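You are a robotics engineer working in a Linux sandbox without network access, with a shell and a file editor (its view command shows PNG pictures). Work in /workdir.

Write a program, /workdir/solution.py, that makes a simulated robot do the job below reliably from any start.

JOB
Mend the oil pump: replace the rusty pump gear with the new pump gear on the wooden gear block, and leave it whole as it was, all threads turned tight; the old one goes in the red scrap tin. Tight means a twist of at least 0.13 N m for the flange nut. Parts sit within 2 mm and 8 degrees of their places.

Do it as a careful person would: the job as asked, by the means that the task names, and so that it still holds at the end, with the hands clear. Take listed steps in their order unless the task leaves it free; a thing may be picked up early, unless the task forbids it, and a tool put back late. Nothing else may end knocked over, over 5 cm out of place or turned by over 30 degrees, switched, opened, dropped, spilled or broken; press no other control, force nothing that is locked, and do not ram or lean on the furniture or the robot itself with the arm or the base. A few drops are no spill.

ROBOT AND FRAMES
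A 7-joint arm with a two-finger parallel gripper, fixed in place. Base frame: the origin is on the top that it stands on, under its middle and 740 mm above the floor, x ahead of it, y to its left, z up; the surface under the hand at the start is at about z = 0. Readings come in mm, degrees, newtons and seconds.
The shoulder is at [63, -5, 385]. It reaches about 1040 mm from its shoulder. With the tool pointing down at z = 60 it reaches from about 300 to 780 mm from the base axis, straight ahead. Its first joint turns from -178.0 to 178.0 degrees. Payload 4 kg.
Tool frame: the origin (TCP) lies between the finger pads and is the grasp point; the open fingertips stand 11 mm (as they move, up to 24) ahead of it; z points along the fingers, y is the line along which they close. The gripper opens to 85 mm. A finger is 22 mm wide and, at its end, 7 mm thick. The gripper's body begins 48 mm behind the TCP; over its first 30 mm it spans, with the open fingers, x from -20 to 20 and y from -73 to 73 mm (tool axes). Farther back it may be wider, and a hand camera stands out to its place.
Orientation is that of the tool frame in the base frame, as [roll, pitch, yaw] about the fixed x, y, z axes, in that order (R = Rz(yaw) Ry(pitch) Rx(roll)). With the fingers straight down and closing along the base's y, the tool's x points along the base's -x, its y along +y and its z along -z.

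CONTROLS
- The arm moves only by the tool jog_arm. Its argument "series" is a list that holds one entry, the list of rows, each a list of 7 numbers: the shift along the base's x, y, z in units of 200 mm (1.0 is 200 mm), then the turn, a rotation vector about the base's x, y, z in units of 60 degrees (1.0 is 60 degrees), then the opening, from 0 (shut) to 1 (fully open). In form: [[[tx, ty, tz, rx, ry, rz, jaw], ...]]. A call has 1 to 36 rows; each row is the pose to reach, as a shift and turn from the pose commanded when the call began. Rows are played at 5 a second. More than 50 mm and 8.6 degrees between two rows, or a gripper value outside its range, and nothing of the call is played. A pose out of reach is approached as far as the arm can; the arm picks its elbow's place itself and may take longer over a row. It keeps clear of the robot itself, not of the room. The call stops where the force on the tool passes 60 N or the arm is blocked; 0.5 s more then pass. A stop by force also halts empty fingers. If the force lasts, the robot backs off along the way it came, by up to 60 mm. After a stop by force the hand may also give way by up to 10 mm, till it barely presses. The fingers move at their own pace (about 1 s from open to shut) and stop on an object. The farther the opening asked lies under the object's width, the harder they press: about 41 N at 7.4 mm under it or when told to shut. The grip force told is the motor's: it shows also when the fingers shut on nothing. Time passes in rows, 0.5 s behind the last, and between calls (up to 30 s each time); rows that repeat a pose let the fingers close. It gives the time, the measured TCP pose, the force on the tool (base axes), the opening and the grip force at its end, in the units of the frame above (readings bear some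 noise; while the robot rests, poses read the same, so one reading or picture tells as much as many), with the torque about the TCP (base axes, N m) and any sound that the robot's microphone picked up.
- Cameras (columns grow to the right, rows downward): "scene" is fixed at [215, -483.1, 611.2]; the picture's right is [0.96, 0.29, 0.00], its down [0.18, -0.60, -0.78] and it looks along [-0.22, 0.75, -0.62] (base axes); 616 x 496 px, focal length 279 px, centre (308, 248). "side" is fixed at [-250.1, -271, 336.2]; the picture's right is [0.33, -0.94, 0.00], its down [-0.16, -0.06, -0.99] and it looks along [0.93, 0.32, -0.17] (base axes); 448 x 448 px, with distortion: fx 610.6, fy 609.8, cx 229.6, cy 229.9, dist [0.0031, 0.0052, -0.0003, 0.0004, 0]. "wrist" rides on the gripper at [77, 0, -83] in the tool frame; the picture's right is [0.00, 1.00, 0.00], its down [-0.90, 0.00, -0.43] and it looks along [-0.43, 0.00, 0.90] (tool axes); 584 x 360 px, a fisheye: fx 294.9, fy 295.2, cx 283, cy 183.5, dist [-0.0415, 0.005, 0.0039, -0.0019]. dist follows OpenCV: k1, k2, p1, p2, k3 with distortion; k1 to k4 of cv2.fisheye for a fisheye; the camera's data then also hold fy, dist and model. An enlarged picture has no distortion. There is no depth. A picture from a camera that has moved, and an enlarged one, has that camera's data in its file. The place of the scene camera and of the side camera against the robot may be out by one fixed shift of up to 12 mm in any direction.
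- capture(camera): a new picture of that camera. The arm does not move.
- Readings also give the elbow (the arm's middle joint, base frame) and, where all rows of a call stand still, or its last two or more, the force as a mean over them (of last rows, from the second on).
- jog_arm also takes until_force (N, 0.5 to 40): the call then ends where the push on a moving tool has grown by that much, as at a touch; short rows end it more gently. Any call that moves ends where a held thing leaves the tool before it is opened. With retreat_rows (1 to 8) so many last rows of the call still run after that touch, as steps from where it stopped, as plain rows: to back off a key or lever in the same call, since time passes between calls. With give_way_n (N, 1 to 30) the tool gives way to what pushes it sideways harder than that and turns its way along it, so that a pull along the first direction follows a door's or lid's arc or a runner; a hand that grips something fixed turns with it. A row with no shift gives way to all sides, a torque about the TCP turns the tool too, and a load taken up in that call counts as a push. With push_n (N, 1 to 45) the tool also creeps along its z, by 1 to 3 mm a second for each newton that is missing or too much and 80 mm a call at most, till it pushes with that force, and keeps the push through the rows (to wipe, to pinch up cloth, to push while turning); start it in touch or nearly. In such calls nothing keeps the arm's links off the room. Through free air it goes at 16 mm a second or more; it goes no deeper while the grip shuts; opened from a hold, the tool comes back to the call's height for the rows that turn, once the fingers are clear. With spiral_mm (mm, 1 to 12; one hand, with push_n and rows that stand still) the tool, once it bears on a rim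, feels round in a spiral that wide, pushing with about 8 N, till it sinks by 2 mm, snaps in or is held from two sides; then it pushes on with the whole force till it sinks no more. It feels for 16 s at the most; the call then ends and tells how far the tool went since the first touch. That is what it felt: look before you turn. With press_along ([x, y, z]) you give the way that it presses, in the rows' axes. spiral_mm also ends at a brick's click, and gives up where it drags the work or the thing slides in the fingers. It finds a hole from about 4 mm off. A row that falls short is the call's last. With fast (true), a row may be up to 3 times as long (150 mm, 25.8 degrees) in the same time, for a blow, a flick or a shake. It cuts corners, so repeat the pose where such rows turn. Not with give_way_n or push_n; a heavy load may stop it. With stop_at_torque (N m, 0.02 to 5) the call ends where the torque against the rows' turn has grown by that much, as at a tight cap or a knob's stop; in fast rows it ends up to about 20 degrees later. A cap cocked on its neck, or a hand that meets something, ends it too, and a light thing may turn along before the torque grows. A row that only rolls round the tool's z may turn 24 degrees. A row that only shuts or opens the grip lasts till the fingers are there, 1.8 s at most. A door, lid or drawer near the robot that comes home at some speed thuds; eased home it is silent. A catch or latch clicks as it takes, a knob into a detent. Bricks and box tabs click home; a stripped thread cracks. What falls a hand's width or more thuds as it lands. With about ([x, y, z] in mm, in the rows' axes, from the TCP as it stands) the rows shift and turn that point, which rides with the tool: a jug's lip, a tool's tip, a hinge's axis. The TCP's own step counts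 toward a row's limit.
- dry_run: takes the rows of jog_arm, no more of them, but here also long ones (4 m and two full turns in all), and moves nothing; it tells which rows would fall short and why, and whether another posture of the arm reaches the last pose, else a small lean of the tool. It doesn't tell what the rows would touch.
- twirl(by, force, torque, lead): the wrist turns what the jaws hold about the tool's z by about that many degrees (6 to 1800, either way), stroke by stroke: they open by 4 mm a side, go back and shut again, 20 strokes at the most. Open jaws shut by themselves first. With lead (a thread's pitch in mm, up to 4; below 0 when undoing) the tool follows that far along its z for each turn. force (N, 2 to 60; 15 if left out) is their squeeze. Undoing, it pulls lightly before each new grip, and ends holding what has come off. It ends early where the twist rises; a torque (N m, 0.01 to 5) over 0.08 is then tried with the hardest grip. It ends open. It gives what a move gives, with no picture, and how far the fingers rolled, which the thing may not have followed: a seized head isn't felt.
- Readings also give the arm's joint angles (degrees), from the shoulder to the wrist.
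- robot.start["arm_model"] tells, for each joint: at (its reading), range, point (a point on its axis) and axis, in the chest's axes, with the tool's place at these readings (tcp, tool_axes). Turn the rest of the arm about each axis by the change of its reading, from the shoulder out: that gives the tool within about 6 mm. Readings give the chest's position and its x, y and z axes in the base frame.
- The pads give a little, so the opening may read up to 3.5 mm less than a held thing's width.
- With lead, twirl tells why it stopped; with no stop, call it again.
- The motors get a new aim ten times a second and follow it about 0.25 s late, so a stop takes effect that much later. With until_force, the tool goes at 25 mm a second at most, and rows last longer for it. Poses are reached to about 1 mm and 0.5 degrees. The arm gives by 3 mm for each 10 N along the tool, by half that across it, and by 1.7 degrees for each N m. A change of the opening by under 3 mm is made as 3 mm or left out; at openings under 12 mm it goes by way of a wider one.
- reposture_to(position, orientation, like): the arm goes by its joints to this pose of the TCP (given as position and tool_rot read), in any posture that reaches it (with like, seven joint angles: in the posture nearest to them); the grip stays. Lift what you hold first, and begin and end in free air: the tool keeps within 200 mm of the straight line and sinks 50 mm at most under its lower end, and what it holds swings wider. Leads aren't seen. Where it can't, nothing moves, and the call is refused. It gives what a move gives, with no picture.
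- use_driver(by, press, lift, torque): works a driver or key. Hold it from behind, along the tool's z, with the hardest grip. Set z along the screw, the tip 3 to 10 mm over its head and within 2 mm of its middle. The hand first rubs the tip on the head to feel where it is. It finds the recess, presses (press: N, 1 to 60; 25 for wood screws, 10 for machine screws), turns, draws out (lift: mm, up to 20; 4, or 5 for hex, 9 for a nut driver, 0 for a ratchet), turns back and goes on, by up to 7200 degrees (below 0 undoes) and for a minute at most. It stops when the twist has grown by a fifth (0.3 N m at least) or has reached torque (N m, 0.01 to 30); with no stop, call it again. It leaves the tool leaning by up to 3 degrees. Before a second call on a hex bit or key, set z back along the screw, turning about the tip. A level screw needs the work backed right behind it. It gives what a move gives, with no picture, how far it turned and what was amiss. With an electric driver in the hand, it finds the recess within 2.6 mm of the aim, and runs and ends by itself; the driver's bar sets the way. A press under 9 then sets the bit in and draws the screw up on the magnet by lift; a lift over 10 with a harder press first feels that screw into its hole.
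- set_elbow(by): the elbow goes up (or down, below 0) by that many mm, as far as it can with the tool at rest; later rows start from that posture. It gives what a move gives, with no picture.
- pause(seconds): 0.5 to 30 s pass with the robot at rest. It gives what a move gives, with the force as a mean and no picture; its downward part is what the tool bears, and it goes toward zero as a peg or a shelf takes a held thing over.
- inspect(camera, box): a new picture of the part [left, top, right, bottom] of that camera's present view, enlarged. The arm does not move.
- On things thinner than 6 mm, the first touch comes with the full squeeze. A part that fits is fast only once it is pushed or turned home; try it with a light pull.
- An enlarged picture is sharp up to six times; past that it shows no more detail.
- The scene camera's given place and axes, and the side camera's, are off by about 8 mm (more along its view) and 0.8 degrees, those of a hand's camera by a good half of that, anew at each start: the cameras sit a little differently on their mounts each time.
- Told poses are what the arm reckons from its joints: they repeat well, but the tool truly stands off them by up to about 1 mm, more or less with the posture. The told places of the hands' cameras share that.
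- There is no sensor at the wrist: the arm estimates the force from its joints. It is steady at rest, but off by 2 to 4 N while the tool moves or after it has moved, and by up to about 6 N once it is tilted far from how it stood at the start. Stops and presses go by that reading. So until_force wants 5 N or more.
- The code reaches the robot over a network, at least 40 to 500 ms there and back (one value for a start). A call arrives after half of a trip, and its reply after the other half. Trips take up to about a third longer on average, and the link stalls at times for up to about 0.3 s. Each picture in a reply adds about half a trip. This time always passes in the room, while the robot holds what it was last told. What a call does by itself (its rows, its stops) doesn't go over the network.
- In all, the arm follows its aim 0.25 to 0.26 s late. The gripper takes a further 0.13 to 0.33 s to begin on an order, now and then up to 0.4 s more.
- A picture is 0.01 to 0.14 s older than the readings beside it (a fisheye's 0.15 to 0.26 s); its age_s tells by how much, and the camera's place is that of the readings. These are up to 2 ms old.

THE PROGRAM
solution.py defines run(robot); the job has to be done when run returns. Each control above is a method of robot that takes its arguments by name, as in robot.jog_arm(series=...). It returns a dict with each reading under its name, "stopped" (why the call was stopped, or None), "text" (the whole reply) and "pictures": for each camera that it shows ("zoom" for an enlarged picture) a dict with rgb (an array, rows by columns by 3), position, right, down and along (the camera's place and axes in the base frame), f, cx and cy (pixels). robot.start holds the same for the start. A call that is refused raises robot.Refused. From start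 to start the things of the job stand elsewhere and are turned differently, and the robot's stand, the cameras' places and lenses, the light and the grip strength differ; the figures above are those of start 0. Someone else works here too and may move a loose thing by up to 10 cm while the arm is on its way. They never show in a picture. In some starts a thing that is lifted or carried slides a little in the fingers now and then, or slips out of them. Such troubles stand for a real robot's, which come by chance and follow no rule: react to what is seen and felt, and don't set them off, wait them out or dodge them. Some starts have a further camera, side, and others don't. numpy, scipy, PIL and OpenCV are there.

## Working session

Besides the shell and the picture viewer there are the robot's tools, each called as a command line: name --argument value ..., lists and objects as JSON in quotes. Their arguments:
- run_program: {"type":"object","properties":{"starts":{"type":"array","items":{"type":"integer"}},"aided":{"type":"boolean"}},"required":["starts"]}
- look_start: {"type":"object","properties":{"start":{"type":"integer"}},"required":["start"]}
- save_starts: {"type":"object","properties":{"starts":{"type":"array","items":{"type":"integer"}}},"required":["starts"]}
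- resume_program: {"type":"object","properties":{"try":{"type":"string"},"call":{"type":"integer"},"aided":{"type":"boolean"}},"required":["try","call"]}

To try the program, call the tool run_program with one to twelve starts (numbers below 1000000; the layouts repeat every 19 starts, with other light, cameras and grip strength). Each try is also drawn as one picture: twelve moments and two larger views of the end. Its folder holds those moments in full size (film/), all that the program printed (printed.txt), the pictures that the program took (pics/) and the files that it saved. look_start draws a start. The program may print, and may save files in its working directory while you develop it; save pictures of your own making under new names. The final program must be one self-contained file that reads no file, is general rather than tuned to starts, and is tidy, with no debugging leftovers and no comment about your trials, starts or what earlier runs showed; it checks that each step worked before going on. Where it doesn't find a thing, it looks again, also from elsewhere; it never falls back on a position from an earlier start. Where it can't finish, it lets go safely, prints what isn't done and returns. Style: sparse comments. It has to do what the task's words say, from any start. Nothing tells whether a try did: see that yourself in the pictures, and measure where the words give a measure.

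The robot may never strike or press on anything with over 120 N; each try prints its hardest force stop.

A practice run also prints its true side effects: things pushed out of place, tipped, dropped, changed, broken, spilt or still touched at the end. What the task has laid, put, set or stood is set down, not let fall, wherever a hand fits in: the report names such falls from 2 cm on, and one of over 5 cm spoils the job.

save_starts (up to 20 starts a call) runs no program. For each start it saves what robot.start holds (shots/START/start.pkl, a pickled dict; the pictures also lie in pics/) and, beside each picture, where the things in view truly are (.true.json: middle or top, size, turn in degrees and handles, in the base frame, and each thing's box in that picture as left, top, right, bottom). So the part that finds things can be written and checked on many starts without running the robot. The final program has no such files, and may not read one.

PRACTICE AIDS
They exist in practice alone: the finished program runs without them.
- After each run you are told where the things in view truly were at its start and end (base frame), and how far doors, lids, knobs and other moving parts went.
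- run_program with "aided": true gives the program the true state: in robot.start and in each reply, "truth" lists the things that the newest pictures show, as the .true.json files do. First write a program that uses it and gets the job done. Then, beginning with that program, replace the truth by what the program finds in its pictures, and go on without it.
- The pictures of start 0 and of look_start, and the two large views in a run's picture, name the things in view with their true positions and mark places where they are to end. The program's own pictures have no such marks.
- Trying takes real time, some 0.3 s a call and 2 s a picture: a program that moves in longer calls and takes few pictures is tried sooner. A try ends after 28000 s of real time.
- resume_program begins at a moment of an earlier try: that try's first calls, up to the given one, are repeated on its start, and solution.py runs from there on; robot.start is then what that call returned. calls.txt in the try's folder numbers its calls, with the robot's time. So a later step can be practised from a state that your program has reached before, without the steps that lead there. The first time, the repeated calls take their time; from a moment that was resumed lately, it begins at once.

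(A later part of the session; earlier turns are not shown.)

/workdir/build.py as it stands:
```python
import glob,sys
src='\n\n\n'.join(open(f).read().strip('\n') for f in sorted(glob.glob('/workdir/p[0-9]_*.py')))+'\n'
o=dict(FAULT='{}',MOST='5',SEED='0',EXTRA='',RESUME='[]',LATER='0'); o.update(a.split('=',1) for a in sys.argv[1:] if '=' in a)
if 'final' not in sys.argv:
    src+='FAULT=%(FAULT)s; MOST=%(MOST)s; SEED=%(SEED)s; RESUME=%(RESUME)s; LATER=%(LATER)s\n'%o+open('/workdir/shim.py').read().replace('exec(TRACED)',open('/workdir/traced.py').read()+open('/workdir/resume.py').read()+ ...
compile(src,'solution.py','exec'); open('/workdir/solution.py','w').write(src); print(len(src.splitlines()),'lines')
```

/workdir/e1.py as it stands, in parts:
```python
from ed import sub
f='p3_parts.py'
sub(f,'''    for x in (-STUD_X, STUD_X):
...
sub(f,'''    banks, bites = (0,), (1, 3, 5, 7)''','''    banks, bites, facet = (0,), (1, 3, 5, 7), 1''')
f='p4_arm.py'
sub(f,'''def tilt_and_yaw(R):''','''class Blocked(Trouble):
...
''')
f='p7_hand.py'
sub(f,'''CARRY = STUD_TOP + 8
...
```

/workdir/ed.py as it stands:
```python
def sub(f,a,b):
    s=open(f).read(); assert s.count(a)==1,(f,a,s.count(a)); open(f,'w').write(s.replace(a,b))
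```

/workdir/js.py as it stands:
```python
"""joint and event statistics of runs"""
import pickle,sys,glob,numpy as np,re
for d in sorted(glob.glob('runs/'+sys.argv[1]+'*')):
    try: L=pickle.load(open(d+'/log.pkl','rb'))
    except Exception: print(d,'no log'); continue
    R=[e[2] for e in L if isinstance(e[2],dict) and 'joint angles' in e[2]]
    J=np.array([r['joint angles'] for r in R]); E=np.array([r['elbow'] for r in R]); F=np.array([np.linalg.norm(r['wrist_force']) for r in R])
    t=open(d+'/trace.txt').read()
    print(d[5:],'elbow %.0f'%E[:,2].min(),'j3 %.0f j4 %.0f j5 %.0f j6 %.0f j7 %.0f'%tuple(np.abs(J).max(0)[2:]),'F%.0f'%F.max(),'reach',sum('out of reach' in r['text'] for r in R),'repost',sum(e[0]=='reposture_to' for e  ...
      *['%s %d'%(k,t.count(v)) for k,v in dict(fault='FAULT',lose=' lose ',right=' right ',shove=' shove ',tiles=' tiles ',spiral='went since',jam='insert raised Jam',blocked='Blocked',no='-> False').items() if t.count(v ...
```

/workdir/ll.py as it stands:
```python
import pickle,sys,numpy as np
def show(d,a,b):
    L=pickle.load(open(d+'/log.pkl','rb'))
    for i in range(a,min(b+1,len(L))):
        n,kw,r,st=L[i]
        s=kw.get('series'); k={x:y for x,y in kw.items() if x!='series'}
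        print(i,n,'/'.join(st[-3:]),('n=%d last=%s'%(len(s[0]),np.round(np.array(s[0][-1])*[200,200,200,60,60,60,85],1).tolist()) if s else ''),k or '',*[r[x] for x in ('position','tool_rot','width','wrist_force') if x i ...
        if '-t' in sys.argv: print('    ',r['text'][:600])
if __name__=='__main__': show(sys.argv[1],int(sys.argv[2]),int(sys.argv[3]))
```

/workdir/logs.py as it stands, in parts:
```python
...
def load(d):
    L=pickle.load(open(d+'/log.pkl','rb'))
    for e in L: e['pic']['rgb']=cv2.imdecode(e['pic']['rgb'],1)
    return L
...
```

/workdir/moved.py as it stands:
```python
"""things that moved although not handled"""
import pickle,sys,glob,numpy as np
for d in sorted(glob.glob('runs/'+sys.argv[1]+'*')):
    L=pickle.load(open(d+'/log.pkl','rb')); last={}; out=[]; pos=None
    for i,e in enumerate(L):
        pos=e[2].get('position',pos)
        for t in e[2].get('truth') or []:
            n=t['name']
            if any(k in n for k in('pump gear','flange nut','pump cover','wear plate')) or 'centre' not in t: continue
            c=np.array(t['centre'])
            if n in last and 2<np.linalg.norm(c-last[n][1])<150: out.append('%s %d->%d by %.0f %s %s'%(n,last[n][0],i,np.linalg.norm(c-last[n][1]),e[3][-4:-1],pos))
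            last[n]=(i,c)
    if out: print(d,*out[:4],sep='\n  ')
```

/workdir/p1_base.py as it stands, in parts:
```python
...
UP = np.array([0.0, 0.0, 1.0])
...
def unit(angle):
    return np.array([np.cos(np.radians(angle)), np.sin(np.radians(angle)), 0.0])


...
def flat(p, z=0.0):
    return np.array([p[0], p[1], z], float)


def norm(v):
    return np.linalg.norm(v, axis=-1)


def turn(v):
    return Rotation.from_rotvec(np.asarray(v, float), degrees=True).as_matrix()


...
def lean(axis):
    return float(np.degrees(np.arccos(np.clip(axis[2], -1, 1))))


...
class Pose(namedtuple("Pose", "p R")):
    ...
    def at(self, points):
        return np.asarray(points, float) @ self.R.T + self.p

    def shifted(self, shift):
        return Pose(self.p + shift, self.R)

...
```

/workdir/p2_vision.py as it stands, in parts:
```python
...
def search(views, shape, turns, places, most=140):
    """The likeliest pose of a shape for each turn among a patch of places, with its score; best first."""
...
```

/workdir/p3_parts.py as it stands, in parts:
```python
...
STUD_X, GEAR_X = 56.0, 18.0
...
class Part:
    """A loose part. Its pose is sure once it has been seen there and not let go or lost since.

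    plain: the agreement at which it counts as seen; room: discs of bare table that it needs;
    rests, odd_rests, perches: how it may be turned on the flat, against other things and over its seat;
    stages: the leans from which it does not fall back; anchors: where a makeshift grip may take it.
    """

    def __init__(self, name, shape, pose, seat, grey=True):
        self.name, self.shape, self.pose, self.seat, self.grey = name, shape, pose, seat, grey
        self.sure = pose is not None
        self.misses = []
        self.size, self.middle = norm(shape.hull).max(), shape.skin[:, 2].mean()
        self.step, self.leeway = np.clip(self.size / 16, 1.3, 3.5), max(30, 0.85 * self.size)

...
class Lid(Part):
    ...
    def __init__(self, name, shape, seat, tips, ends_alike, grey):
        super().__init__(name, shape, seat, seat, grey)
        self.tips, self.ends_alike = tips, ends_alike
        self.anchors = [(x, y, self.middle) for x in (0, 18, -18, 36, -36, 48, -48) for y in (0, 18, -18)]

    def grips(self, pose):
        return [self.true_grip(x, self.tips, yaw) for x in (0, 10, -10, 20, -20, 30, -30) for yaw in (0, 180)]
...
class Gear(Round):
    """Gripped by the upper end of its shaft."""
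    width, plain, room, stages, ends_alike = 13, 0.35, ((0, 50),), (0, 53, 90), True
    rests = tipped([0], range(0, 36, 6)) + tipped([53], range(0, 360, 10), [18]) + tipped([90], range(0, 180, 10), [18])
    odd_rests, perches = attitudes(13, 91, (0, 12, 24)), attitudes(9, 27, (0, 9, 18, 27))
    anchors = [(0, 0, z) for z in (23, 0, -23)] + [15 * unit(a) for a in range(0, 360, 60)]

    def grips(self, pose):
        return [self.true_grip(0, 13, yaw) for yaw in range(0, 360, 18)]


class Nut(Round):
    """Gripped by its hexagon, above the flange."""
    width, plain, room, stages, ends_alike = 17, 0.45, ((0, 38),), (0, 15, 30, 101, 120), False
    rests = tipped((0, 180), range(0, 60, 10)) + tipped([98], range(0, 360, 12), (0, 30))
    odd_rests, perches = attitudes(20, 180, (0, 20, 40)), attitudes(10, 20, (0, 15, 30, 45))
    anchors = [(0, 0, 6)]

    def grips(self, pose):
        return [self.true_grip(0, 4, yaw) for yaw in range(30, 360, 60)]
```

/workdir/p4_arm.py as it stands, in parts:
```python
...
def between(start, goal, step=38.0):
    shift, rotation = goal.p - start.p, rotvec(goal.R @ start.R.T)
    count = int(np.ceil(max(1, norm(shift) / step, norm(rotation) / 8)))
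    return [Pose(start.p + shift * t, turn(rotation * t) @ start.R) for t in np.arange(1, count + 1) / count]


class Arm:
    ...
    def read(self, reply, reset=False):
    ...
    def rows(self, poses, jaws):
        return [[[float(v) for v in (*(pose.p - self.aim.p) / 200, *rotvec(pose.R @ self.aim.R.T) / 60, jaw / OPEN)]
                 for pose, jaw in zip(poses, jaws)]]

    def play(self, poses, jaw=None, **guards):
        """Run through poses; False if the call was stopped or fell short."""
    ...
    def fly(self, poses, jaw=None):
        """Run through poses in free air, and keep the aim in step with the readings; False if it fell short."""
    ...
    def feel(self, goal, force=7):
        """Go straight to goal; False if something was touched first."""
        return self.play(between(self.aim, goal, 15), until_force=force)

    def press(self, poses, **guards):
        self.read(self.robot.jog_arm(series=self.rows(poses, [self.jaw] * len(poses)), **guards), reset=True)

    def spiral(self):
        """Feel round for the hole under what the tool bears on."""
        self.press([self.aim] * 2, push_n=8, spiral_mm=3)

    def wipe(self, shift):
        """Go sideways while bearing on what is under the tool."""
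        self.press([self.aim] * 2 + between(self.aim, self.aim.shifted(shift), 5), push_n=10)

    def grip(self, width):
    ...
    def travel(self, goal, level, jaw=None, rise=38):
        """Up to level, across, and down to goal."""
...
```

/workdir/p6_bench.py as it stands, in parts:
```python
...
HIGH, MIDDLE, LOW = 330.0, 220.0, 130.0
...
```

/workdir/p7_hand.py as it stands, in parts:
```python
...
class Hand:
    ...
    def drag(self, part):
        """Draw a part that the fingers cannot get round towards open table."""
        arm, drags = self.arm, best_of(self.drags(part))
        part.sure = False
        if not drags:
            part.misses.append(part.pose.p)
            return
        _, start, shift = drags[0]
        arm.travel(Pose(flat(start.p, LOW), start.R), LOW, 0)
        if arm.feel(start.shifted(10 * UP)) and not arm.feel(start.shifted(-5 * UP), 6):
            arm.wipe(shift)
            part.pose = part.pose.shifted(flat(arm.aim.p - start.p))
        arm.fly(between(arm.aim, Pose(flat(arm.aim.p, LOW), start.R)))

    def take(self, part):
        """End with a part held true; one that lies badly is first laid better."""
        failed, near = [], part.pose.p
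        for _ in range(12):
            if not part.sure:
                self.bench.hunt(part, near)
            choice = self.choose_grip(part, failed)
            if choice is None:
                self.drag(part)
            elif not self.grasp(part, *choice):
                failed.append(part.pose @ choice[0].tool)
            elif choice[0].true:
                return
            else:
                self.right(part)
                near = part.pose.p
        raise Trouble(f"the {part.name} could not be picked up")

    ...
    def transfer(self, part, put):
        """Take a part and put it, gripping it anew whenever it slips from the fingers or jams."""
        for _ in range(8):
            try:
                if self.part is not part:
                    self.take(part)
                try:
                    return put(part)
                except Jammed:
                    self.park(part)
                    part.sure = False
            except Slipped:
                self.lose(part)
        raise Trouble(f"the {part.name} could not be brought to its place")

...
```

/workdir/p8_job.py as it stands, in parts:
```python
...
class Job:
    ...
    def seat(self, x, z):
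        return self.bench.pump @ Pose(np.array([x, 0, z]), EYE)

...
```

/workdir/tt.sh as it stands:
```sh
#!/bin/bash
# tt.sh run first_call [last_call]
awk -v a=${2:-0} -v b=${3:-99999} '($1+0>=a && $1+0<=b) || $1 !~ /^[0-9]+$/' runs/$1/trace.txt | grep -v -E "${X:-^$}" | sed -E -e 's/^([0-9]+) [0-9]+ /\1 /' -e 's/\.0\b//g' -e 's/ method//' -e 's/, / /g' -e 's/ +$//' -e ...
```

run_program --starts '[80,81,82,83,84,85,86,87]' --aided true

```text
start 80: the program ran to its end; ended at 1105 s after 507 calls; force stops 0; side effects: none; picture: runs/032_start80/film.png
truly, at the start (base frame, mm): pump gear middle [354.0, 558.0, 28.0], turned 17.0 degrees; brass wear plate middle [240.0, 530.0, 55.0], turned -90.0 degrees; pump cover middle [240.0, 530.0, 69.0], turned -90.0 degrees; flange nut middle [240.0, 586.0, 82.0], turned -90.0 degrees; flange nut middle [240.0, 474.0, 82.0], turned -90.0 degrees; scrap top [365.0, 428.0, 4.0], turned -91.0 degrees; wooden gear block middle [210.0, 360.0, 13.0], turned -90.0 degrees; distance sleeve middle [190.0, 240.0, 15.0], turned 20.0 degrees; black lock washer middle [275.0, 240.0, 19.0], turned 53.0 degrees; red scrap tin middle [365.0, 428.0, 18.0], turned -91.0 degrees; yellow-ringed gear middle [190.0, 155.0, 18.0], turned 9.0 degrees
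truly, at the end (base frame, mm): pump gear middle [240.0, 512.0, 42.0], turned 36.0 degrees; brass wear plate middle [240.0, 530.0, 55.0], turned -90.0 degrees; pump cover middle [240.0, 530.0, 69.0], turned -90.0 degrees; flange nut middle [240.0, 586.0, 82.0], turned 56.0 degrees; flange nut middle [240.0, 474.0, 82.0], turned 59.0 degrees; rusty pump gear middle [369.0, 428.0, 32.0], turned -93.0 degrees; scrap top [379.0, 425.0, 4.0], turned -103.0 degrees; wooden gear block middle [210.0, 360.0, 13.0], turned -90.0 degrees; red scrap tin middle [379.0, 425.0, 18.0], turned -103.0 degrees; black lock washer middle [275.0, 240.0, 19.0], turned 53.0 degrees; distance sleeve middle [190.0, 240.0, 15.0], turned 20.0 degrees; oil pump leaflet middle [538.0, 470.0, 133.0], turned -93.0 degrees; ribbed wooden rest middle [275.0, 740.0, 8.0], turned -90.0 degrees; needle bearing middle [275.0, 155.0, 22.0], turned -79.0 degrees; yellow-ringed gear middle [190.0, 155.0, 18.0], turned 9.0 degrees; left gear board middle [275.0, 155.0, 9.0], turned -90.0 degrees
The pump is mended.

start 81: the program ran to its end; ended at 598 s after 332 calls; force stops 0; side effects: none; picture: runs/032_start81/film.png
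truly, at the start (base frame, mm): pump gear middle [509.0, 281.0, 28.0], turned -51.0 degrees; brass wear plate middle [545.0, 205.0, 55.0], turned -135.0 degrees; pump cover middle [545.0, 205.0, 69.0], turned -135.0 degrees; flange nut middle [584.0, 245.0, 82.0], turned -135.0 degrees; flange nut middle [505.0, 165.0, 82.0], turned -135.0 degrees; scrap top [484.0, 23.0, 4.0], turned -136.0 degrees; red-ringed gear middle [364.0, -145.0, 22.0], turned -113.0 degrees; red scrap tin middle [484.0, 23.0, 18.0], turned -136.0 degrees; black lock washer middle [364.0, -25.0, 19.0], turned 8.0 degrees; needle bearing middle [304.0, -85.0, 22.0], turned -124.0 degrees; mainshaft nut middle [304.0, -205.0, 16.0], turned -135.0 degrees; left gear board middle [304.0, -85.0, 9.0], turned -135.0 degrees; wooden gear block middle [403.0, 106.0, 13.0], turned -135.0 degrees
truly, at the end (base frame, mm): pump gear middle [557.0, 218.0, 42.0], turned -135.0 degrees; pump gear middle [532.0, 192.0, 42.0], turned -46.0 degrees; brass wear plate middle [542.0, 211.0, 80.0], turned -141.0 degrees; pump cover middle [385.0, 315.0, 11.0], turned -135.0 degrees; flange nut middle [545.0, 366.0, 6.0], turned 45.0 degrees; flange nut middle [385.0, 214.0, 6.0], turned 46.0 degrees; rusty pump gear middle [482.0, 22.0, 32.0], turned -136.0 degrees; scrap top [484.0, 23.0, 4.0], turned -136.0 degrees; wooden gear block middle [403.0, 106.0, 13.0], turned -135.0 degrees; ribbed wooden rest middle [718.0, 329.0, 8.0], turned -135.0 degrees; red scrap tin middle [484.0, 23.0, 18.0], turned -136.0 degrees; oil pump leaflet middle [829.0, 58.0, 133.0], turned -137.0 degrees; black lock washer middle [364.0, -25.0, 19.0], turned 8.0 degrees; distance sleeve middle [304.0, 35.0, 15.0], turned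 -25.0 degrees; needle bearing middle [304.0, -85.0, 22.0], turned -124.0 degrees; yellow-ringed gear middle [244.0, -25.0, 18.0], turned -36.0 degrees
Stopped: the wear plate could not be brought to its place. Not done: fitting the wear plate, fitting the cover, tightening the first nut, tightening the second nut.

start 82: the program ran to its end; ended at 816 s after 386 calls; force stops 0; side effects: none; picture: runs/032_start82/film.png
truly, at the start (base frame, mm): pump gear middle [442.0, 231.0, 28.0], turned 141.0 degrees; brass wear plate middle [544.0, 205.0, 55.0], turned -135.0 degrees; pump cover middle [544.0, 205.0, 69.0], turned -135.0 degrees; flange nut middle [584.0, 245.0, 82.0], turned -135.0 degrees; flange nut middle [505.0, 165.0, 82.0], turned -135.0 degrees; scrap top [522.0, -11.0, 4.0], turned -140.0 degrees; wooden gear block middle [403.0, 106.0, 13.0], turned -135.0 degrees
truly, at the end (base frame, mm): pump gear middle [532.0, 192.0, 42.0], turned 135.0 degrees; brass wear plate middle [545.0, 205.0, 55.0], turned -135.0 degrees; pump cover middle [545.0, 206.0, 69.0], turned -135.0 degrees; flange nut middle [584.0, 245.0, 82.0], turned 13.0 degrees; flange nut middle [505.0, 165.0, 82.0], turned 14.0 degrees; rusty pump gear middle [523.0, -11.0, 32.0], turned -141.0 degrees; scrap top [522.0, -11.0, 4.0], turned -140.0 degrees; wooden gear block middle [403.0, 106.0, 13.0], turned -135.0 degrees; red scrap tin middle [522.0, -11.0, 18.0], turned -140.0 degrees; black lock washer middle [364.0, -25.0, 19.0], turned 8.0 degrees; distance sleeve middle [304.0, 35.0, 15.0], turned -25.0 degrees; ribbed wooden rest middle [718.0, 329.0, 8.0], turned -135.0 degrees; oil pump leaflet middle [800.0, 21.0, 133.0], turned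 -133.0 degrees; needle bearing middle [304.0, -85.0, 22.0], turned -124.0 degrees; yellow-ringed gear middle [244.0, -25.0, 18.0], turned -36.0 degrees; left gear board middle [304.0, -85.0, 9.0], turned -135.0 degrees
The pump is mended.

start 83: the program ran to its end; ended at 945 s after 354 calls; force stops 0; side effects: none; picture: runs/032_start83/film.png
truly, at the start (base frame, mm): pump gear middle [149.0, 574.0, 28.0], turned 116.0 degrees; brass wear plate middle [240.0, 630.0, 55.0], turned -90.0 degrees; pump cover middle [240.0, 630.0, 69.0], turned -90.0 degrees; flange nut middle [240.0, 686.0, 82.0], turned -90.0 degrees; flange nut middle [240.0, 574.0, 82.0], turned -90.0 degrees; scrap top [332.0, 469.0, 4.0], turned -78.0 degrees; wooden gear block middle [210.0, 460.0, 13.0], turned -90.0 degrees; distance sleeve middle [190.0, 340.0, 15.0], turned 20.0 degrees
truly, at the end (base frame, mm): pump gear middle [240.0, 612.0, 42.0], turned 144.0 degrees; brass wear plate middle [241.0, 630.0, 55.0], turned -90.0 degrees; pump cover middle [240.0, 630.0, 69.0], turned -90.0 degrees; flange nut middle [240.0, 686.0, 82.0], turned 70.0 degrees; flange nut middle [240.0, 574.0, 82.0], turned 65.0 degrees; rusty pump gear middle [332.0, 467.0, 32.0], turned -86.0 degrees; scrap top [332.0, 469.0, 4.0], turned -78.0 degrees; wooden gear block middle [210.0, 460.0, 13.0], turned -90.0 degrees; red scrap tin middle [332.0, 469.0, 18.0], turned -78.0 degrees; black lock washer middle [275.0, 340.0, 19.0], turned 53.0 degrees; distance sleeve middle [190.0, 340.0, 15.0], turned 20.0 degrees; oil pump leaflet middle [527.0, 713.0, 133.0], turned -84.0 degrees; ribbed wooden rest middle [275.0, 840.0, 8.0], turned -90.0 degrees; needle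 bearing middle [275.0, 255.0, 22.0], turned -79.0 degrees; yellow-ringed gear middle [190.0, 255.0, 18.0], turned 9.0 degrees; left gear board middle [275.0, 255.0, 9.0], turned -90.0 degrees
The pump is mended.

start 84: the program ran to its end; ended at 1008 s after 426 calls; force stops 0; side effects: none; picture: runs/032_start84/film.png
truly, at the start (base frame, mm): pump gear middle [333.0, 155.0, 28.0], turned -108.0 degrees; brass wear plate middle [320.0, 240.0, 55.0], turned 0.0 degrees; pump cover middle [320.0, 240.0, 69.0], turned 0.0 degrees; flange nut middle [264.0, 240.0, 82.0], turned 0.0 degrees; flange nut middle [376.0, 240.0, 82.0], turned 0.0 degrees; scrap top [464.0, 357.0, 4.0], turned -8.0 degrees; wooden gear block middle [490.0, 210.0, 13.0], turned 0.0 degrees; distance sleeve middle [610.0, 190.0, 15.0], turned 110.0 degrees; black lock washer middle [610.0, 275.0, 19.0], turned 143.0 degrees; yellow-ringed gear middle [695.0, 190.0, 18.0], turned 99.0 degrees; red scrap tin middle [464.0, 357.0, 18.0], turned -8.0 degrees
truly, at the end (base frame, mm): pump gear middle [338.0, 240.0, 42.0], turned -17.0 degrees; brass wear plate middle [321.0, 240.0, 55.0], turned 0.0 degrees; pump cover middle [321.0, 240.0, 69.0], turned 0.0 degrees; flange nut middle [264.0, 240.0, 82.0], turned 152.0 degrees; flange nut middle [376.0, 240.0, 82.0], turned 151.0 degrees; rusty pump gear middle [463.0, 358.0, 32.0], turned 19.0 degrees; scrap top [464.0, 357.0, 4.0], turned -8.0 degrees; ribbed wooden rest middle [110.0, 275.0, 8.0], turned 0.0 degrees; wooden gear block middle [490.0, 210.0, 13.0], turned 0.0 degrees; red scrap tin middle [464.0, 357.0, 18.0], turned -8.0 degrees; oil pump leaflet middle [269.0, 536.0, 133.0], turned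 2.0 degrees; black lock washer middle [610.0, 275.0, 19.0], turned 143.0 degrees; distance sleeve middle [610.0, 190.0, 15.0], turned 110.0 degrees
The pump is mended.

start 85: the program ran to its end; ended at 849 s after 348 calls; force stops 0; side effects: none; picture: runs/032_start85/film.png
truly, at the start (base frame, mm): pump gear middle [537.0, -96.0, 28.0], turned -92.0 degrees; brass wear plate middle [630.0, -240.0, 55.0], turned 180.0 degrees; pump cover middle [630.0, -240.0, 69.0], turned -180.0 degrees; flange nut middle [686.0, -240.0, 82.0], turned -180.0 degrees; flange nut middle [574.0, -240.0, 82.0], turned -180.0 degrees; scrap top [464.0, -340.0, 4.0], turned -178.0 degrees; wooden gear block middle [460.0, -210.0, 13.0], turned 180.0 degrees; black lock washer middle [340.0, -275.0, 19.0], turned -37.0 degrees; red scrap tin middle [464.0, -340.0, 18.0], turned -178.0 degrees; distance sleeve middle [340.0, -190.0, 15.0], turned -70.0 degrees; needle bearing middle [255.0, -275.0, 22.0], turned -169.0 degrees; yellow-ringed gear middle [255.0, -190.0, 18.0], turned -81.0 degrees; red-ringed gear middle [255.0, -360.0, 22.0], turned -158.0 degrees; left gear board middle [255.0, -275.0, 9.0], turned 180.0 degrees; grooved shift sleeve middle [170.0, -275.0, 21.0], turned -125.0 degrees; brass synchro ring middle [170.0, -190.0, 20.0], turned -147.0 degrees
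truly, at the end (base frame, mm): pump gear middle [612.0, -240.0, 42.0], turned -55.0 degrees; brass wear plate middle [630.0, -240.0, 55.0], turned 180.0 degrees; pump cover middle [630.0, -240.0, 69.0], turned -180.0 degrees; flange nut middle [686.0, -240.0, 82.0], turned -26.0 degrees; flange nut middle [574.0, -240.0, 82.0], turned -25.0 degrees; rusty pump gear middle [463.0, -340.0, 32.0], turned -179.0 degrees; scrap top [464.0, -340.0, 4.0], turned -178.0 degrees; wooden gear block middle [460.0, -210.0, 13.0], turned 180.0 degrees; red scrap tin middle [464.0, -340.0, 18.0], turned -178.0 degrees; black lock washer middle [340.0, -275.0, 19.0], turned -37.0 degrees; distance sleeve middle [340.0, -190.0, 15.0], turned -70.0 degrees; ribbed wooden rest middle [840.0, -275.0, 8.0], turned 180.0 degrees; oil pump leaflet middle [733.0, -524.0, 133.0], turned 179.0 degrees; needle bearing middle [255.0, -275.0, 22.0], turned -169.0 degrees; yellow-ringed gear middle [255.0, -190.0, 18.0], turned -81.0 degrees; left gear board middle [255.0, -275.0, 9.0], turned 180.0 degrees
The pump is mended.

start 86: the program ran to its end; ended at 871 s after 390 calls; force stops 0; side effects: none; picture: runs/032_start86/film.png
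truly, at the start (base frame, mm): pump gear middle [189.0, 318.0, 28.0], turned 25.0 degrees; brass wear plate middle [92.0, 361.0, 55.0], turned 45.0 degrees; pump cover middle [92.0, 361.0, 69.0], turned 45.0 degrees; flange nut middle [52.0, 321.0, 82.0], turned 45.0 degrees; flange nut middle [131.0, 400.0, 82.0], turned 45.0 degrees; scrap top [124.0, 549.0, 4.0], turned 36.0 degrees; wooden gear block middle [233.0, 460.0, 13.0], turned 45.0 degrees; red scrap tin middle [124.0, 549.0, 18.0], turned 36.0 degrees; black lock washer middle [272.0, 590.0, 19.0], turned -172.0 degrees; distance sleeve middle [332.0, 530.0, 15.0], turned 155.0 degrees; oil pump leaflet middle [-74.0, 622.0, 133.0], turned 51.0 degrees; needle bearing middle [332.0, 651.0, 22.0], turned 56.0 degrees; yellow-ringed gear middle [392.0, 591.0, 18.0], turned 144.0 degrees; left gear board middle [332.0, 651.0, 9.0], turned 45.0 degrees; red-ringed gear middle [272.0, 711.0, 22.0], turned 67.0 degrees; grooved shift sleeve middle [392.0, 711.0, 21.0], turned 100.0 degrees
truly, at the end (base frame, mm): pump gear middle [105.0, 373.0, 42.0], turned 28.0 degrees; brass wear plate middle [92.0, 360.0, 55.0], turned 45.0 degrees; pump cover middle [92.0, 361.0, 69.0], turned 45.0 degrees; flange nut middle [52.0, 321.0, 82.0], turned -168.0 degrees; flange nut middle [131.0, 400.0, 82.0], turned -167.0 degrees; rusty pump gear middle [122.0, 549.0, 32.0], turned 63.0 degrees; scrap top [124.0, 549.0, 4.0], turned 36.0 degrees; ribbed wooden rest middle [-81.0, 237.0, 8.0], turned 45.0 degrees; wooden gear block middle [233.0, 460.0, 13.0], turned 45.0 degrees; red scrap tin middle [124.0, 549.0, 18.0], turned 36.0 degrees; oil pump leaflet middle [-74.0, 622.0, 133.0], turned 51.0 degrees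; black lock washer middle [272.0, 590.0, 19.0], turned -172.0 degrees; distance sleeve middle [332.0, 530.0, 15.0], turned 155.0 degrees
The pump is mended.

start 87: the program ran to its end; ended at 787 s after 383 calls; force stops 0; side effects: none; picture: runs/032_start87/film.png
truly, at the start (base frame, mm): pump gear middle [407.0, 74.0, 28.0], turned -60.0 degrees; brass wear plate middle [270.0, 190.0, 55.0], turned 0.0 degrees; pump cover middle [270.0, 190.0, 69.0], turned 0.0 degrees; flange nut middle [214.0, 190.0, 82.0], turned 0.0 degrees; flange nut middle [326.0, 190.0, 82.0], turned 0.0 degrees; scrap top [435.0, 290.0, 4.0], turned 0.0 degrees; red scrap tin middle [435.0, 290.0, 18.0], turned 0.0 degrees; black lock washer middle [560.0, 225.0, 19.0], turned 143.0 degrees; oil pump leaflet middle [371.0, 490.0, 133.0], turned -7.0 degrees; wooden gear block middle [440.0, 160.0, 13.0], turned 0.0 degrees; distance sleeve middle [560.0, 140.0, 15.0], turned 110.0 degrees; red-ringed gear middle [645.0, 310.0, 22.0], turned 22.0 degrees; needle bearing middle [645.0, 225.0, 22.0], turned 11.0 degrees; left gear board middle [645.0, 225.0, 9.0], turned 0.0 degrees; yellow-ringed gear middle [645.0, 140.0, 18.0], turned 99.0 degrees; grooved shift sleeve middle [730.0, 225.0, 21.0], turned 55.0 degrees
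truly, at the end (base frame, mm): pump gear middle [288.0, 190.0, 42.0], turned -90.0 degrees; brass wear plate middle [270.0, 190.0, 55.0], turned 0.0 degrees; pump cover middle [270.0, 190.0, 69.0], turned 0.0 degrees; flange nut middle [214.0, 190.0, 82.0], turned 128.0 degrees; flange nut middle [326.0, 190.0, 82.0], turned 163.0 degrees; rusty pump gear middle [434.0, 290.0, 32.0], turned 16.0 degrees; scrap top [435.0, 290.0, 4.0], turned 0.0 degrees; ribbed wooden rest middle [60.0, 225.0, 8.0], turned 0.0 degrees; wooden gear block middle [440.0, 160.0, 13.0], turned 0.0 degrees; red scrap tin middle [435.0, 290.0, 18.0], turned 0.0 degrees; oil pump leaflet middle [371.0, 490.0, 133.0], turned -7.0 degrees; black lock washer middle [560.0, 225.0, 19.0], turned 143.0 degrees; distance sleeve middle [560.0, 140.0, 15.0], turned 110.0 degrees
The pump is mended.
```

```bash
cd /workdir && python moved.py 032; W=170 X='check_hold|choose_grip' ./tt.sh 032_start81 200; echo; python js.py 032 | cut -c1-200
```

```text
runs/032_start80
  red scrap tin 319->320 by 14 ['take', 'drag', 'wipe'] [325.3, 577.8, 67.2]
runs/032_start81
  oil pump leaflet 261->262 by 3 ['take', 'grasp', 'feel'] [667.7, 98.4, 20.6]
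201 read_gears P(557.2 218 42 y9.1 l0) 0.76 -0.02 P(531.7 192.6 42 y26.4 l0) 0.74 -0.02 0.76 0.74
201 transfer wear plate
204  confirm True P(624.3 114.4 2.4 y45 l0) true(624 114 3 y-135 l0) 0.82
207  insert P(544.4 205.3 54.5 y45 l0) 46.00 1.50
208  ! the held thing left the tool  [624.5 114.3 85.1] w18.0
208  insert raised Slipped()
208  lose wear plate
210  hunt wear plate [624.5 114.2 2.8]
214  examine P(624.5 114.2 2.8 y45 l0) True P(622.3 113.9 2.5 y45 l0) true(622 114 3 y-135 l0) 0.83
217  confirm True P(622.6 114.2 2.4 y45.1 l0) true(622 114 3 y-135 l0) 0.82
220  insert P(544.4 205.3 54.5 y45 l0) 46.00 1.50
221  ! the held thing left the tool  [544.6 206 119.6] w28.8
221  insert raised Slipped()
221  lose wear plate
223  hunt wear plate [544.6 206 47.6]
227  examine P(544.6 206 47.6 y44.9 l0) False P(544.6 206 47.6 y44.9 l0) true(668 98 3 y-131 l180) 0.00
242  tiles [544.6 206 47.6] 220.00
242  guesses 5 36 0.81 P(669 96.8 0.5 y49 l2) 0.81 P(669 96.8 0.5 y49 l2) 0.00 P(384.9 373 19.9 y135.2 l1) 0.81
246  examine P(669 96.8 0.5 y49 l2) True P(668.3 97.7 2.5 y49.4 l0) true(668 98 3 y-131 l180) 0.83
249  confirm True P(668.7 98.3 2.3 y49.3 l0) true(668 98 3 y-131 l180) 0.81
251  ! touch  [687.8 121.3 27.9] w71.2
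253  hunt wear plate [544.6 206 47.6]
257  examine P(668.7 98.3 2.3 y49.3 l0) True P(668.3 97.9 2.5 y49.3 l0) true(668 98 3 y-131 l180) 0.83
260  confirm True P(668.3 98.2 2.3 y49.3 l0) true(668 98 3 y-131 l180) 0.82
263  insert P(544.4 205.3 54.5 y45 l0) 46.00 1.50
264  ! the held thing left the tool  [543.9 204.7 118.5] w29.1
264  insert raised Slipped()
264  lose wear plate
266  hunt wear plate [543.9 204.8 47.8]
270  examine P(543.9 204.8 47.8 y44.9 l0) True P(548.8 203.9 80.1 y49.3 l16) true(549 204 80 y-131 l164) 0.78
273  confirm True P(548.9 203.9 79.9 y49.1 l16) true(549 204 80 y-131 l164) 0.78
276  insert P(544.4 205.3 54.5 y45 l0) 46.00 1.50
277  ! the held thing left the tool  [552.3 205.8 138.2] w9.2
277  FAULT row 6 of 8 T(544.4 205.3 118.8 y45 l0)
277  insert raised Slipped()
277  lose wear plate
279  hunt wear plate [548.1 203.9 64.8]
283  examine P(548.1 203.9 64.8 y48.6 l14) True P(545.2 207.3 79.5 y44.3 l15) true(545 207 80 y-136 l165) 0.76
286  confirm True P(545.3 207 79.4 y44.3 l15) true(545 207 80 y-136 l165) 0.80
289  insert P(544.4 205.3 54.5 y45 l0) 46.00 1.50
290  ! the held thing left the tool  [546 207.6 136.6] w10.0
290  insert raised Slipped()
290  lose wear plate
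292  hunt wear plate [545.1 206 54.7]
296  examine P(545.1 206 54.7 y44.9 l6) True P(545.1 207.3 79.6 y43.5 l16) true(545 207 80 y-137 l164) 0.77
299  confirm True P(545.6 207.5 79.3 y43.4 l16) true(545 207 80 y-137 l164) 0.79
302  insert P(544.4 205.3 54.5 y45 l0) 46.00 1.50
303  ! the held thing left the tool  [545.7 208 138.3] w19.2
303  insert raised Slipped()
303  lose wear plate
305  hunt wear plate [544 206.6 55.9]
309  examine P(544 206.6 55.9 y44.3 l7) True P(542.1 210.7 79.2 y39.1 l16) true(542 210 80 y-141 l164) 0.79
312  confirm True P(542.2 211 79.3 y39.2 l16) true(542 210 80 y-141 l164) 0.82
315  insert P(544.4 205.3 54.5 y45 l0) 46.00 1.50
316  ! the held thing left the tool  [544.3 214 138.8] w10.8
316  insert raised Slipped()
316  lose wear plate
318  hunt wear plate [542.2 210.3 64]
322  examine P(542.2 210.3 64 y40.1 l14) True P(541.8 211.3 79.3 y39.1 l16) true(542 211 80 y-141 l165) 0.77
325  confirm True P(542.2 210.9 79.6 y39 l16) true(542 211 80 y-141 l165) 0.82
328  insert P(544.4 205.3 54.5 y45 l0) 46.00 1.50
329  ! the held thing left the tool  [552 214.4 146.2] w30.0
329  insert raised Slipped()
329  lose wear plate
331 transfer raised Trouble('the wear plate could not be brought to its place')

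032_start80 elbow 480 j3 57 j4 111 j5 62 j6 79 j7 93 F5 reach 0 repost 0 fault 1 lose 5 right 3 tiles 4 spiral 1
032_start81 elbow 492 j3 68 j4 117 j5 72 j6 79 j7 148 F7 reach 0 repost 0 fault 1 lose 8 tiles 3
032_start82 elbow 533 j3 63 j4 130 j5 69 j6 78 j7 120 F7 reach 0 repost 0 fault 1 lose 3 tiles 2
032_start83 elbow 463 j3 58 j4 120 j5 60 j6 92 j7 96 F6 reach 0 repost 0 fault 1 lose 1 tiles 2
032_start84 elbow 433 j3 68 j4 144 j5 111 j6 100 j7 170 F6 reach 0 repost 0 fault 1 lose 1 right 3 tiles 4
032_start85 elbow 486 j3 67 j4 125 j5 71 j6 86 j7 136 F6 reach 0 repost 0 fault 1 lose 1 tiles 2
032_start86 elbow 607 j3 43 j4 134 j5 63 j6 62 j7 102 F6 reach 0 repost 0 fault 1 lose 2 tiles 3 spiral 1
032_start87 elbow 595 j3 65 j4 145 j5 86 j6 72 j7 137 F8 reach 0 repost 0 fault 1 lose 1 tiles 4
```

```bash
cd /workdir && cat > t37.py <<'EOF'
import glob,pickle,re,collections,numpy as np
tot=collections.Counter(); sl=collections.Counter()
for f in sorted(glob.glob('runs/02[2-9]_*/trace.txt')+glob.glob('runs/03[2-9]_*/trace.txt')):
    T=open(f).read().splitlines(); part=None; ev=[]; true=None; n=0
    for i,l in enumerate(T):
        m=re.search(r'transfer (flange nut|pump cover|wear plate|rusty gear|new gear)',l)
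        if m: part=m[1]
        m=re.search(r'choose_grip T\(\S+ \S+ (\S+) .*?l(\d+)\) (True|False)',l)
        if m: true=(m[3]=='True' and int(m[2])<4); z=float(m[1])
        if 'confirm True' in l and true: tot[part,z<45]+=1; n+=1
        if 'left the tool' in l and 'FAULT' not in ''.join(T[i-1:i+2]) and true: sl[part,z<45]+=1; ev.append(part.split()[1]+('T' if z<45 else 'P')+re.search(r' (\S+)\] w',l)[1])
    if ev:
        try: L=pickle.load(open(f.replace('trace.txt','log.pkl'),'rb')); g=max(e[2].get('grasp_force') or 0 for e in L)
        except Exception: g=0
        print(f[5:16],'grip',g,'lifts',n,*ev)
for k in sorted(tot): print(k,sl[k],tot[k])
EOF
python t37.py
```

```text
022_start51 grip 28.5 lifts 11 gearP166.0
023_start56 grip 26.5 lifts 8 nutT89.7
025_start53 grip 42.5 lifts 13 gearP116.9
027_start60 grip 27.4 lifts 12 plateT119.9 plateT86.2
028_start61 grip 21.6 lifts 10 nutT128.5
028_start71 grip 25.6 lifts 5 plateP80.8 gearP155.2
029_start73 grip 20.6 lifts 12 coverP122.9 coverT76.7 plateT119.0
032_start80 grip 34.5 lifts 12 plateP118.7 plateT85.0 plateP120.8 nutT113.2
032_start81 grip 32.7 lifts 8 plateT85.1 plateT119.6 plateT118.5
032_start82 grip 42.7 lifts 11 plateT83.7 plateT120.7
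032_start86 grip 42.5 lifts 10 plateT119.8
('flange nut', False) 0 3
('flange nut', True) 3 124
('new gear', False) 2 55
('pump cover', False) 1 57
('pump cover', True) 1 62
('rusty gear', False) 1 66
('wear plate', False) 3 62
('wear plate', True) 10 74
```

```bash
cd /workdir && cat > t38.py <<'EOF'
import glob,re,collections,numpy as np
D=collections.defaultdict(list)
for f in sorted(glob.glob('runs/02[2-9]_*/trace.txt')+glob.glob('runs/03[2-9]_*/trace.txt')):
    first=False
    for l in open(f):
        m=re.search(r'transfer (flange nut|pump cover|wear plate|rusty gear|new gear)',l)
        if m: part=m[1]
        if ' insert P' in l: first=True
        m=re.search(r'check_hold \[(\S+), (\S+), (\S+)\] lean (\S+)',l)
        if m and first: D[part].append((float(m[1]),float(m[3]),float(m[4]),f[5:16])); first=False
for k,v in D.items():
    a=np.array([x[:3] for x in v]); m=np.median(a,0); print(k,len(v),m,'outliers',[(x[3],round(x[0],1),round(x[1]-m[1],1),x[2]) for x in v if abs(x[1]-m[1])>1.3 or x[2]>3])
EOF
python t38.py; python ll.py runs/032_start81 204 208; python ll.py runs/032_start81 218 221; python - <<'EOF'
import pickle
L=pickle.load(open('/workdir/runs/032_start81/log.pkl','rb'))
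for i in (208,221,264): print(L[i][2]['stopped'],L[i][2].get('heard'), len(L[i][1]['series'][0]))
EOF
```

```text
new gear 52 [ 0.3   37.1    0.285] outliers []
wear plate 52 [ 0.25  18.6    0.425] outliers [('032_start80', -0.1, np.float64(1.7), 0.93)]
pump cover 49 [ 0.2  23.7   0.12] outliers [('022_start53', 0.8, np.float64(2.8), 0.07), ('023_start50', 0.1, np.float64(4.5), 0.11), ('027_start64', 0.9, np.float64(4.8), 0.39), ('032_start80', 0.4, np.float64(5.3), 0.3)]
flange nut 100 [-0.3   28.7    0.345] outliers [('025_start53', -5.5, np.float64(9.6), 4.42), ('025_start53', -6.9, np.float64(8.2), 4.82), ('028_start67', -5.0, np.float64(8.0), 3.7), ('032_start80', -0.8, np.float64(5.7), 4.61), ('032_start86', -0.8, np.float64(3.8), 3.6)]
204 inspect confirm/look/zoom  {'camera': 'wrist', 'box': [122, 59, 423, 360]}  
205 jog_arm grasp/fly/play n=2 last=[-0.2, -0.7, -11.1, -0.1, -0.1, 0.0, 71.0]  [625.0, 115.3, 45.5] [-179.8, 0.2, 45.0] 71.2 [-1.5, -0.7, 0.9]  
206 jog_arm grasp/feel/play n=2 last=[-0.2, -0.3, -24.2, -0.0, -0.1, 0.0, 71.0] {'until_force': 7} [624.3, 114.3, 20.2] [-179.8, 0.2, 45.0] 71.2 [0.2, 0.0, 2.0]  
207 jog_arm grasp/grip/play n=1 last=[0.0, 0.0, 0.0, 0.0, 0.0, 0.0, 0.0]  [624.7, 115.0, 20.9] [180.0, 0.1, 45.0] 56.0 [0.2, -1.3, 3.7]  
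208 jog_arm travel/fly/play n=14 last=[-79.8, 90.8, 98.1, 0.1, 0.0, -0.0, 0.0]  [624.5, 114.3, 85.1] [179.9, 0.2, 45.0] 18.0 [-0.3, -1.3, 0.0] stopped in row 6: the held thing left the tool; the commanded pose is now the measured one 
218 jog_arm grasp/fly/play n=2 last=[0.5, 0.3, -10.9, -0.0, 0.1, 0.1, 71.0]  [622.6, 113.9, 44.7] [179.9, 0.3, 45.3] 71.2 [-0.2, -1.6, 0.9]  
219 jog_arm grasp/feel/play n=2 last=[-0.0, 0.1, -24.0, 0.1, -0.0, -0.1, 71.0] {'until_force': 7} [622.5, 114.2, 20.3] [179.9, 0.3, 45.4] 71.2 [-2.1, -1.6, 0.4]  
220 jog_arm grasp/grip/play n=1 last=[0.0, 0.0, 0.0, 0.0, 0.0, 0.0, 0.0]  [622.3, 114.3, 20.6] [179.9, 0.3, 45.0] 56.0 [-2.0, -1.3, 1.4]  
221 jog_arm travel/fly/play n=14 last=[-78.1, 91.1, 98.1, 0.1, 0.0, -0.1, 0.0]  [544.6, 206.0, 119.6] [180.0, 0.1, 44.9] 28.8 [-0.2, -1.2, 0.6] stopped in row 13: the held thing left the tool; the commanded pose is now the measured on 
stopped in row 6: the held thing left the tool; the commanded pose is now the measured one None 14
stopped in row 13: the held thing left the tool; the commanded pose is now the measured one None 14
stopped in row 15: the held thing left the tool; the commanded pose is now the measured one None 15
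```

```bash
cd /workdir && W=170 X='check_hold|raised' ./tt.sh 032_start80 285 400; python ll.py runs/032_start80 316 321
```

```text
285  confirm True P(239 531.7 55.2 y90.1 l2) true(240 531 55 y-90 l0) 0.79
288  insert P(239 531 54.5 y90 l0) 46.00 1.50
291  ! the held thing left the tool  [239.9 530.1 120.8] w18.5
291  lose wear plate
293  hunt wear plate [239.3 530.3 47.7]
297  examine P(239.3 530.3 47.7 y89.9 l0) False P(239.3 530.3 47.7 y89.9 l0) true(249 533 80 y-90 l90) 0.37
312  tiles [239.3 530.3 47.7] 220.00
312  guesses 5 36 0.00 P(247.4 382.3 30.5 y20.2 l2) 0.00 P(350.4 335.3 22 y4.2 l4) 0.00 P(375 633 4.1 y-0.9 l3) 0.00
312  guesses 19 36 0.29 P(384.2 461.9 39.3 y0.2 l3) 0.20 P(342.1 430.1 61.8 y87.1 l3) 0.00 P(64.2 471.8 23.6 y103.9 l4) 0.29
312  guesses 5 1722 0.00 P(214.7 429.1 66.6 y79.2 l59) 0.00 P(339.5 309 31 y16.1 l44) 0.00 P(340.1 654.9 19.7 y179.4 l74) 0.00
312  guesses 19 1722 0.55 P(246.3 534.3 81.5 y-90 l87) 0.31 P(256.5 568.3 81.7 y90.7 l73) 0.27 P(316.1 480.2 64.9 y-90.4 l91) 0.55
316  examine P(246.3 534.3 81.5 y-90 l87) True P(247.8 533.5 80.3 y90.1 l90) true(249 533 80 y-90 l90) 0.66
316  choose_grip None
316  drag wear plate
319  ! touch  [247.5 533.6 132.9] w0.0
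321  hunt wear plate [239.3 530.3 47.7]
325  examine P(325.6 578 80.3 y90.1 l90) False P(325.6 578 80.3 y90.1 l90) true(318 540 8 y-107 l172) 0.43
340  tiles [239.3 530.3 47.7] 220.00
340  guesses 5 36 0.40 P(328.1 576 6.9 y72.7 l8) 0.00 P(222.1 262.3 19 y174.7 l6) 0.00 P(377.1 334 30 y166.3 l6) 0.40
344  examine P(328.1 576 6.9 y72.7 l8) False P(325.6 578 80.3 y90.1 l90) true(318 540 8 y-107 l172) 0.42
344  guesses 21 36 0.40 P(328.1 575.9 6.8 y72.8 l8) 0.37 P(314.4 546 28.5 y78.1 l6) 0.27 P(351.8 430.4 54.8 y80.5 l3) 0.40
348  examine P(314.4 546 28.5 y78.1 l6) True P(317.6 541.1 7.4 y73 l8) true(318 540 8 y-107 l172) 0.86
349  choose_grip T(329 569.8 24.4 y73 l8) True w56 o71
351  confirm True P(317.6 540.9 7.6 y73.3 l8) true(318 540 8 y-107 l172) 0.84
354  insert P(239 531 54.5 y90 l0) 46.00 1.50
358  ! touch  [239.9 561 95.9] w56.1
362  ! touch  [239.5 562.1 112.6] w56.1
363  ! it sank and bears again or is held from two sides  [239.1 560.6 72.7] w56.1 went [-0.4 -1.2 -39.4])]
370 examine P(239 531 54.5 y90 l0) True P(239.4 530.7 53.4 y90.1 l0) true(240 530 55 y-90 l180) 0.74
370 transfer pump cover
371  choose_grip T(49 511 23.8 y90 l0) True w56 o71
373  confirm True P(49.2 510.5 -0.8 y90.4 l1) true(50 510 11 y-90 l0) 0.83
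376  insert P(239 531 57 y90 l0) 41.00 1.50
386 examine P(239 531 57 y90 l0) True P(239.3 531.2 56.6 y90.3 l0) true(240 530 69 y-90 l0) 0.77
386 do_up_nut flange nut
386  transfer flange nut
387  choose_grip T(119 581 28.2 y60 l0) True w17 o32
389  confirm False P(119 581 0 y30.4 l0) true(104 581 6 y89 l0) 0.03
389  hunt flange nut [119 581 0]
393  examine P(119 581 0 y30.4 l0) True P(102.9 581.7 -0 y27.5 l0) true(104 581 6 y89 l0) 0.61
394  choose_grip T(102.9 581.7 28.2 y57 l0) True w17 o32
396  confirm True P(103.8 582.2 -0 y29.6 l0) true(104 581 6 y89 l0) 0.63
399  insert P(239 587 85 y16.9 l0) 12 3
400  ! the held thing left the tool  [103.7 581.8 113.2] w0.0
400  lose flange nut
316 inspect examine/look/zoom  {'camera': 'wrist', 'box': [129, 24, 442, 338]}  
317 jog_arm travel/fly/play n=11 last=[1.3, -1.0, -27.2, -0.0, -0.1, 74.3, 0.0]  [247.8, 534.4, 132.7] [-180.0, -0.2, 90.5] 0.0 [-0.9, 0.3, 3.7]  
318 jog_arm drag/feel/play n=1 last=[-0.1, -0.3, 10.3, -0.1, -0.0, -0.1, 0.0] {'until_force': 7} [247.4, 532.1, 140.2] [-179.9, 0.0, 90.3] 0.0 [-0.2, 0.0, -2.0]  
319 jog_arm drag/feel/play n=1 last=[0.0, 0.0, -15.0, 0.0, -0.0, 0.0, 0.0] {'until_force': 6} [247.5, 533.6, 132.9] [-180.0, 0.0, 90.3] 0.0 [0.1, 0.6, 0.0] stopped in row 1: the force on the tool changed by as much as was asked; the commanded pos 
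320 jog_arm drag/wipe/press n=21 last=[77.8, 45.2, 0.0, 0.0, 0.0, 0.0, 0.0] {'push_n': 10} [325.3, 577.8, 67.2] [-179.9, 0.0, 90.3] 0.0 [0.1, -1.4, -2.2]  
321 jog_arm drag/fly/play n=3 last=[0.0, 0.0, 62.8, 0.0, -0.1, -0.2, 0.0]  [325.0, 577.9, 131.2] [179.6, 0.1, 89.8] 0.0 [-1.3, 2.8, -0.7]  
```

```bash
cd /workdir && python - <<'EOF'
from ed import sub
f='p7_hand.py'
sub(f,'''        arm.travel(Pose(flat(start.p, LOW), start.R), LOW, 0)
        if arm.feel(start.shifted(10 * UP)) and not arm.feel(start.shifted(-5 * UP), 6):
            arm.wipe(shift)
            part.pose = part.pose.shifted(flat(arm.aim.p - start.p))
        arm.fly(between(arm.aim, Pose(flat(arm.aim.p, LOW), start.R)))
''','''        level = max(LOW, start.p[2] + 25)
        arm.travel(Pose(flat(start.p, level), start.R), level, 0)
        if arm.feel(start.shifted(10 * UP)) and not arm.feel(start.shifted(-8 * UP), 6):
            arm.play([arm.aim.shifted(-3 * UP)])
            arm.feel(arm.aim.shifted(shift), 15)
            part.pose = part.pose.shifted(flat(arm.aim.p - start.p))
        arm.fly(between(arm.aim, Pose(flat(arm.aim.p, level), start.R)))

    def straighten(self, part):
        """Level a part that leans over its seat by raising its low end, so that it does not bind there."""
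        pose, tilt = part.pose, np.cross(part.pose.axis, UP)
        if 3 < lean(pose.axis) < 35 and norm(flat(pose.p - part.seat.p)) < part.size:
            level = Pose(pose.p, turn(lean(pose.axis) * tilt / norm(tilt)) @ pose.R)
            low = min(part.ends, key=lambda end: pose.at(end)[2])
            rise = (pose.at(part.shape.hull) - level.at(part.shape.hull))[:, 2].max()
            self.arm.fly(between(self.arm.aim, level.shifted(flat(pose.at(low) - level.at(low), rise)) @ self.held.inv, 4))
''')
sub(f,'''            elif choice[0].true:
                return
''','''            elif choice[0].true:
                return self.straighten(part)
''')
sub(f,'''        for _ in range(8):
            try:
                if self.part''','''        for _ in range(14):
            try:
                if self.part''')
sub('p4_arm.py','''    def press(self, poses, **guards):
        self.read(self.robot.jog_arm(series=self.rows(poses, [self.jaw] * len(poses)), **guards), reset=True)

    def spiral(self):
        """Feel round for the hole under what the tool bears on."""
        self.press([self.aim] * 2, push_n=8, spiral_mm=3)

    def wipe(self, shift):
        """Go sideways while bearing on what is under the tool."""
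        self.press([self.aim] * 2 + between(self.aim, self.aim.shifted(shift), 5), push_n=10)
''','''    def spiral(self):
        """Feel round for the hole under what the tool bears on."""
        self.read(self.robot.jog_arm(series=self.rows([self.aim] * 2, [self.jaw] * 2), push_n=8, spiral_mm=3), reset=True)
''')
f='p3_parts.py'
sub(f,'''    stages: the leans from which it does not fall back; anchors: where a makeshift grip may take it.
''','''    stages: the leans from which it does not fall back; anchors: where a makeshift grip may take it;
    ends: where it may be caught on a stud or in a bore.
''')
sub(f,'''        self.anchors = [(x, y, self.middle) for x in (0, 18, -18, 36, -36, 48, -48) for y in (0, 18, -18)]
''','''        self.anchors = [(x, y, self.middle) for x in (0, 18, -18, 36, -36, 48, -48) for y in (0, 18, -18)]
        self.ends = [(x, 0, self.middle) for x in (STUD_X, -STUD_X)]
''')
sub(f,'''+ [15 * unit(a) for a in range(0, 360, 60)]
''','''+ [15 * unit(a) for a in range(0, 360, 60)]
    ends = [(0, 0, -28)]
''')
sub(f,'''    anchors = [(0, 0, 6)]
''','''    anchors = ends = [(0, 0, 6)]
''')
sub('traced.py',"'drag')","'drag','straighten')")
EOF
python build.py 'FAULT={"Nut":0.1,"Lid":0.25,"Gear":0.15}' MOST=1 SEED=4 'RESUME=[("032_start81",270)]'
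```

```text
1897 lines
```

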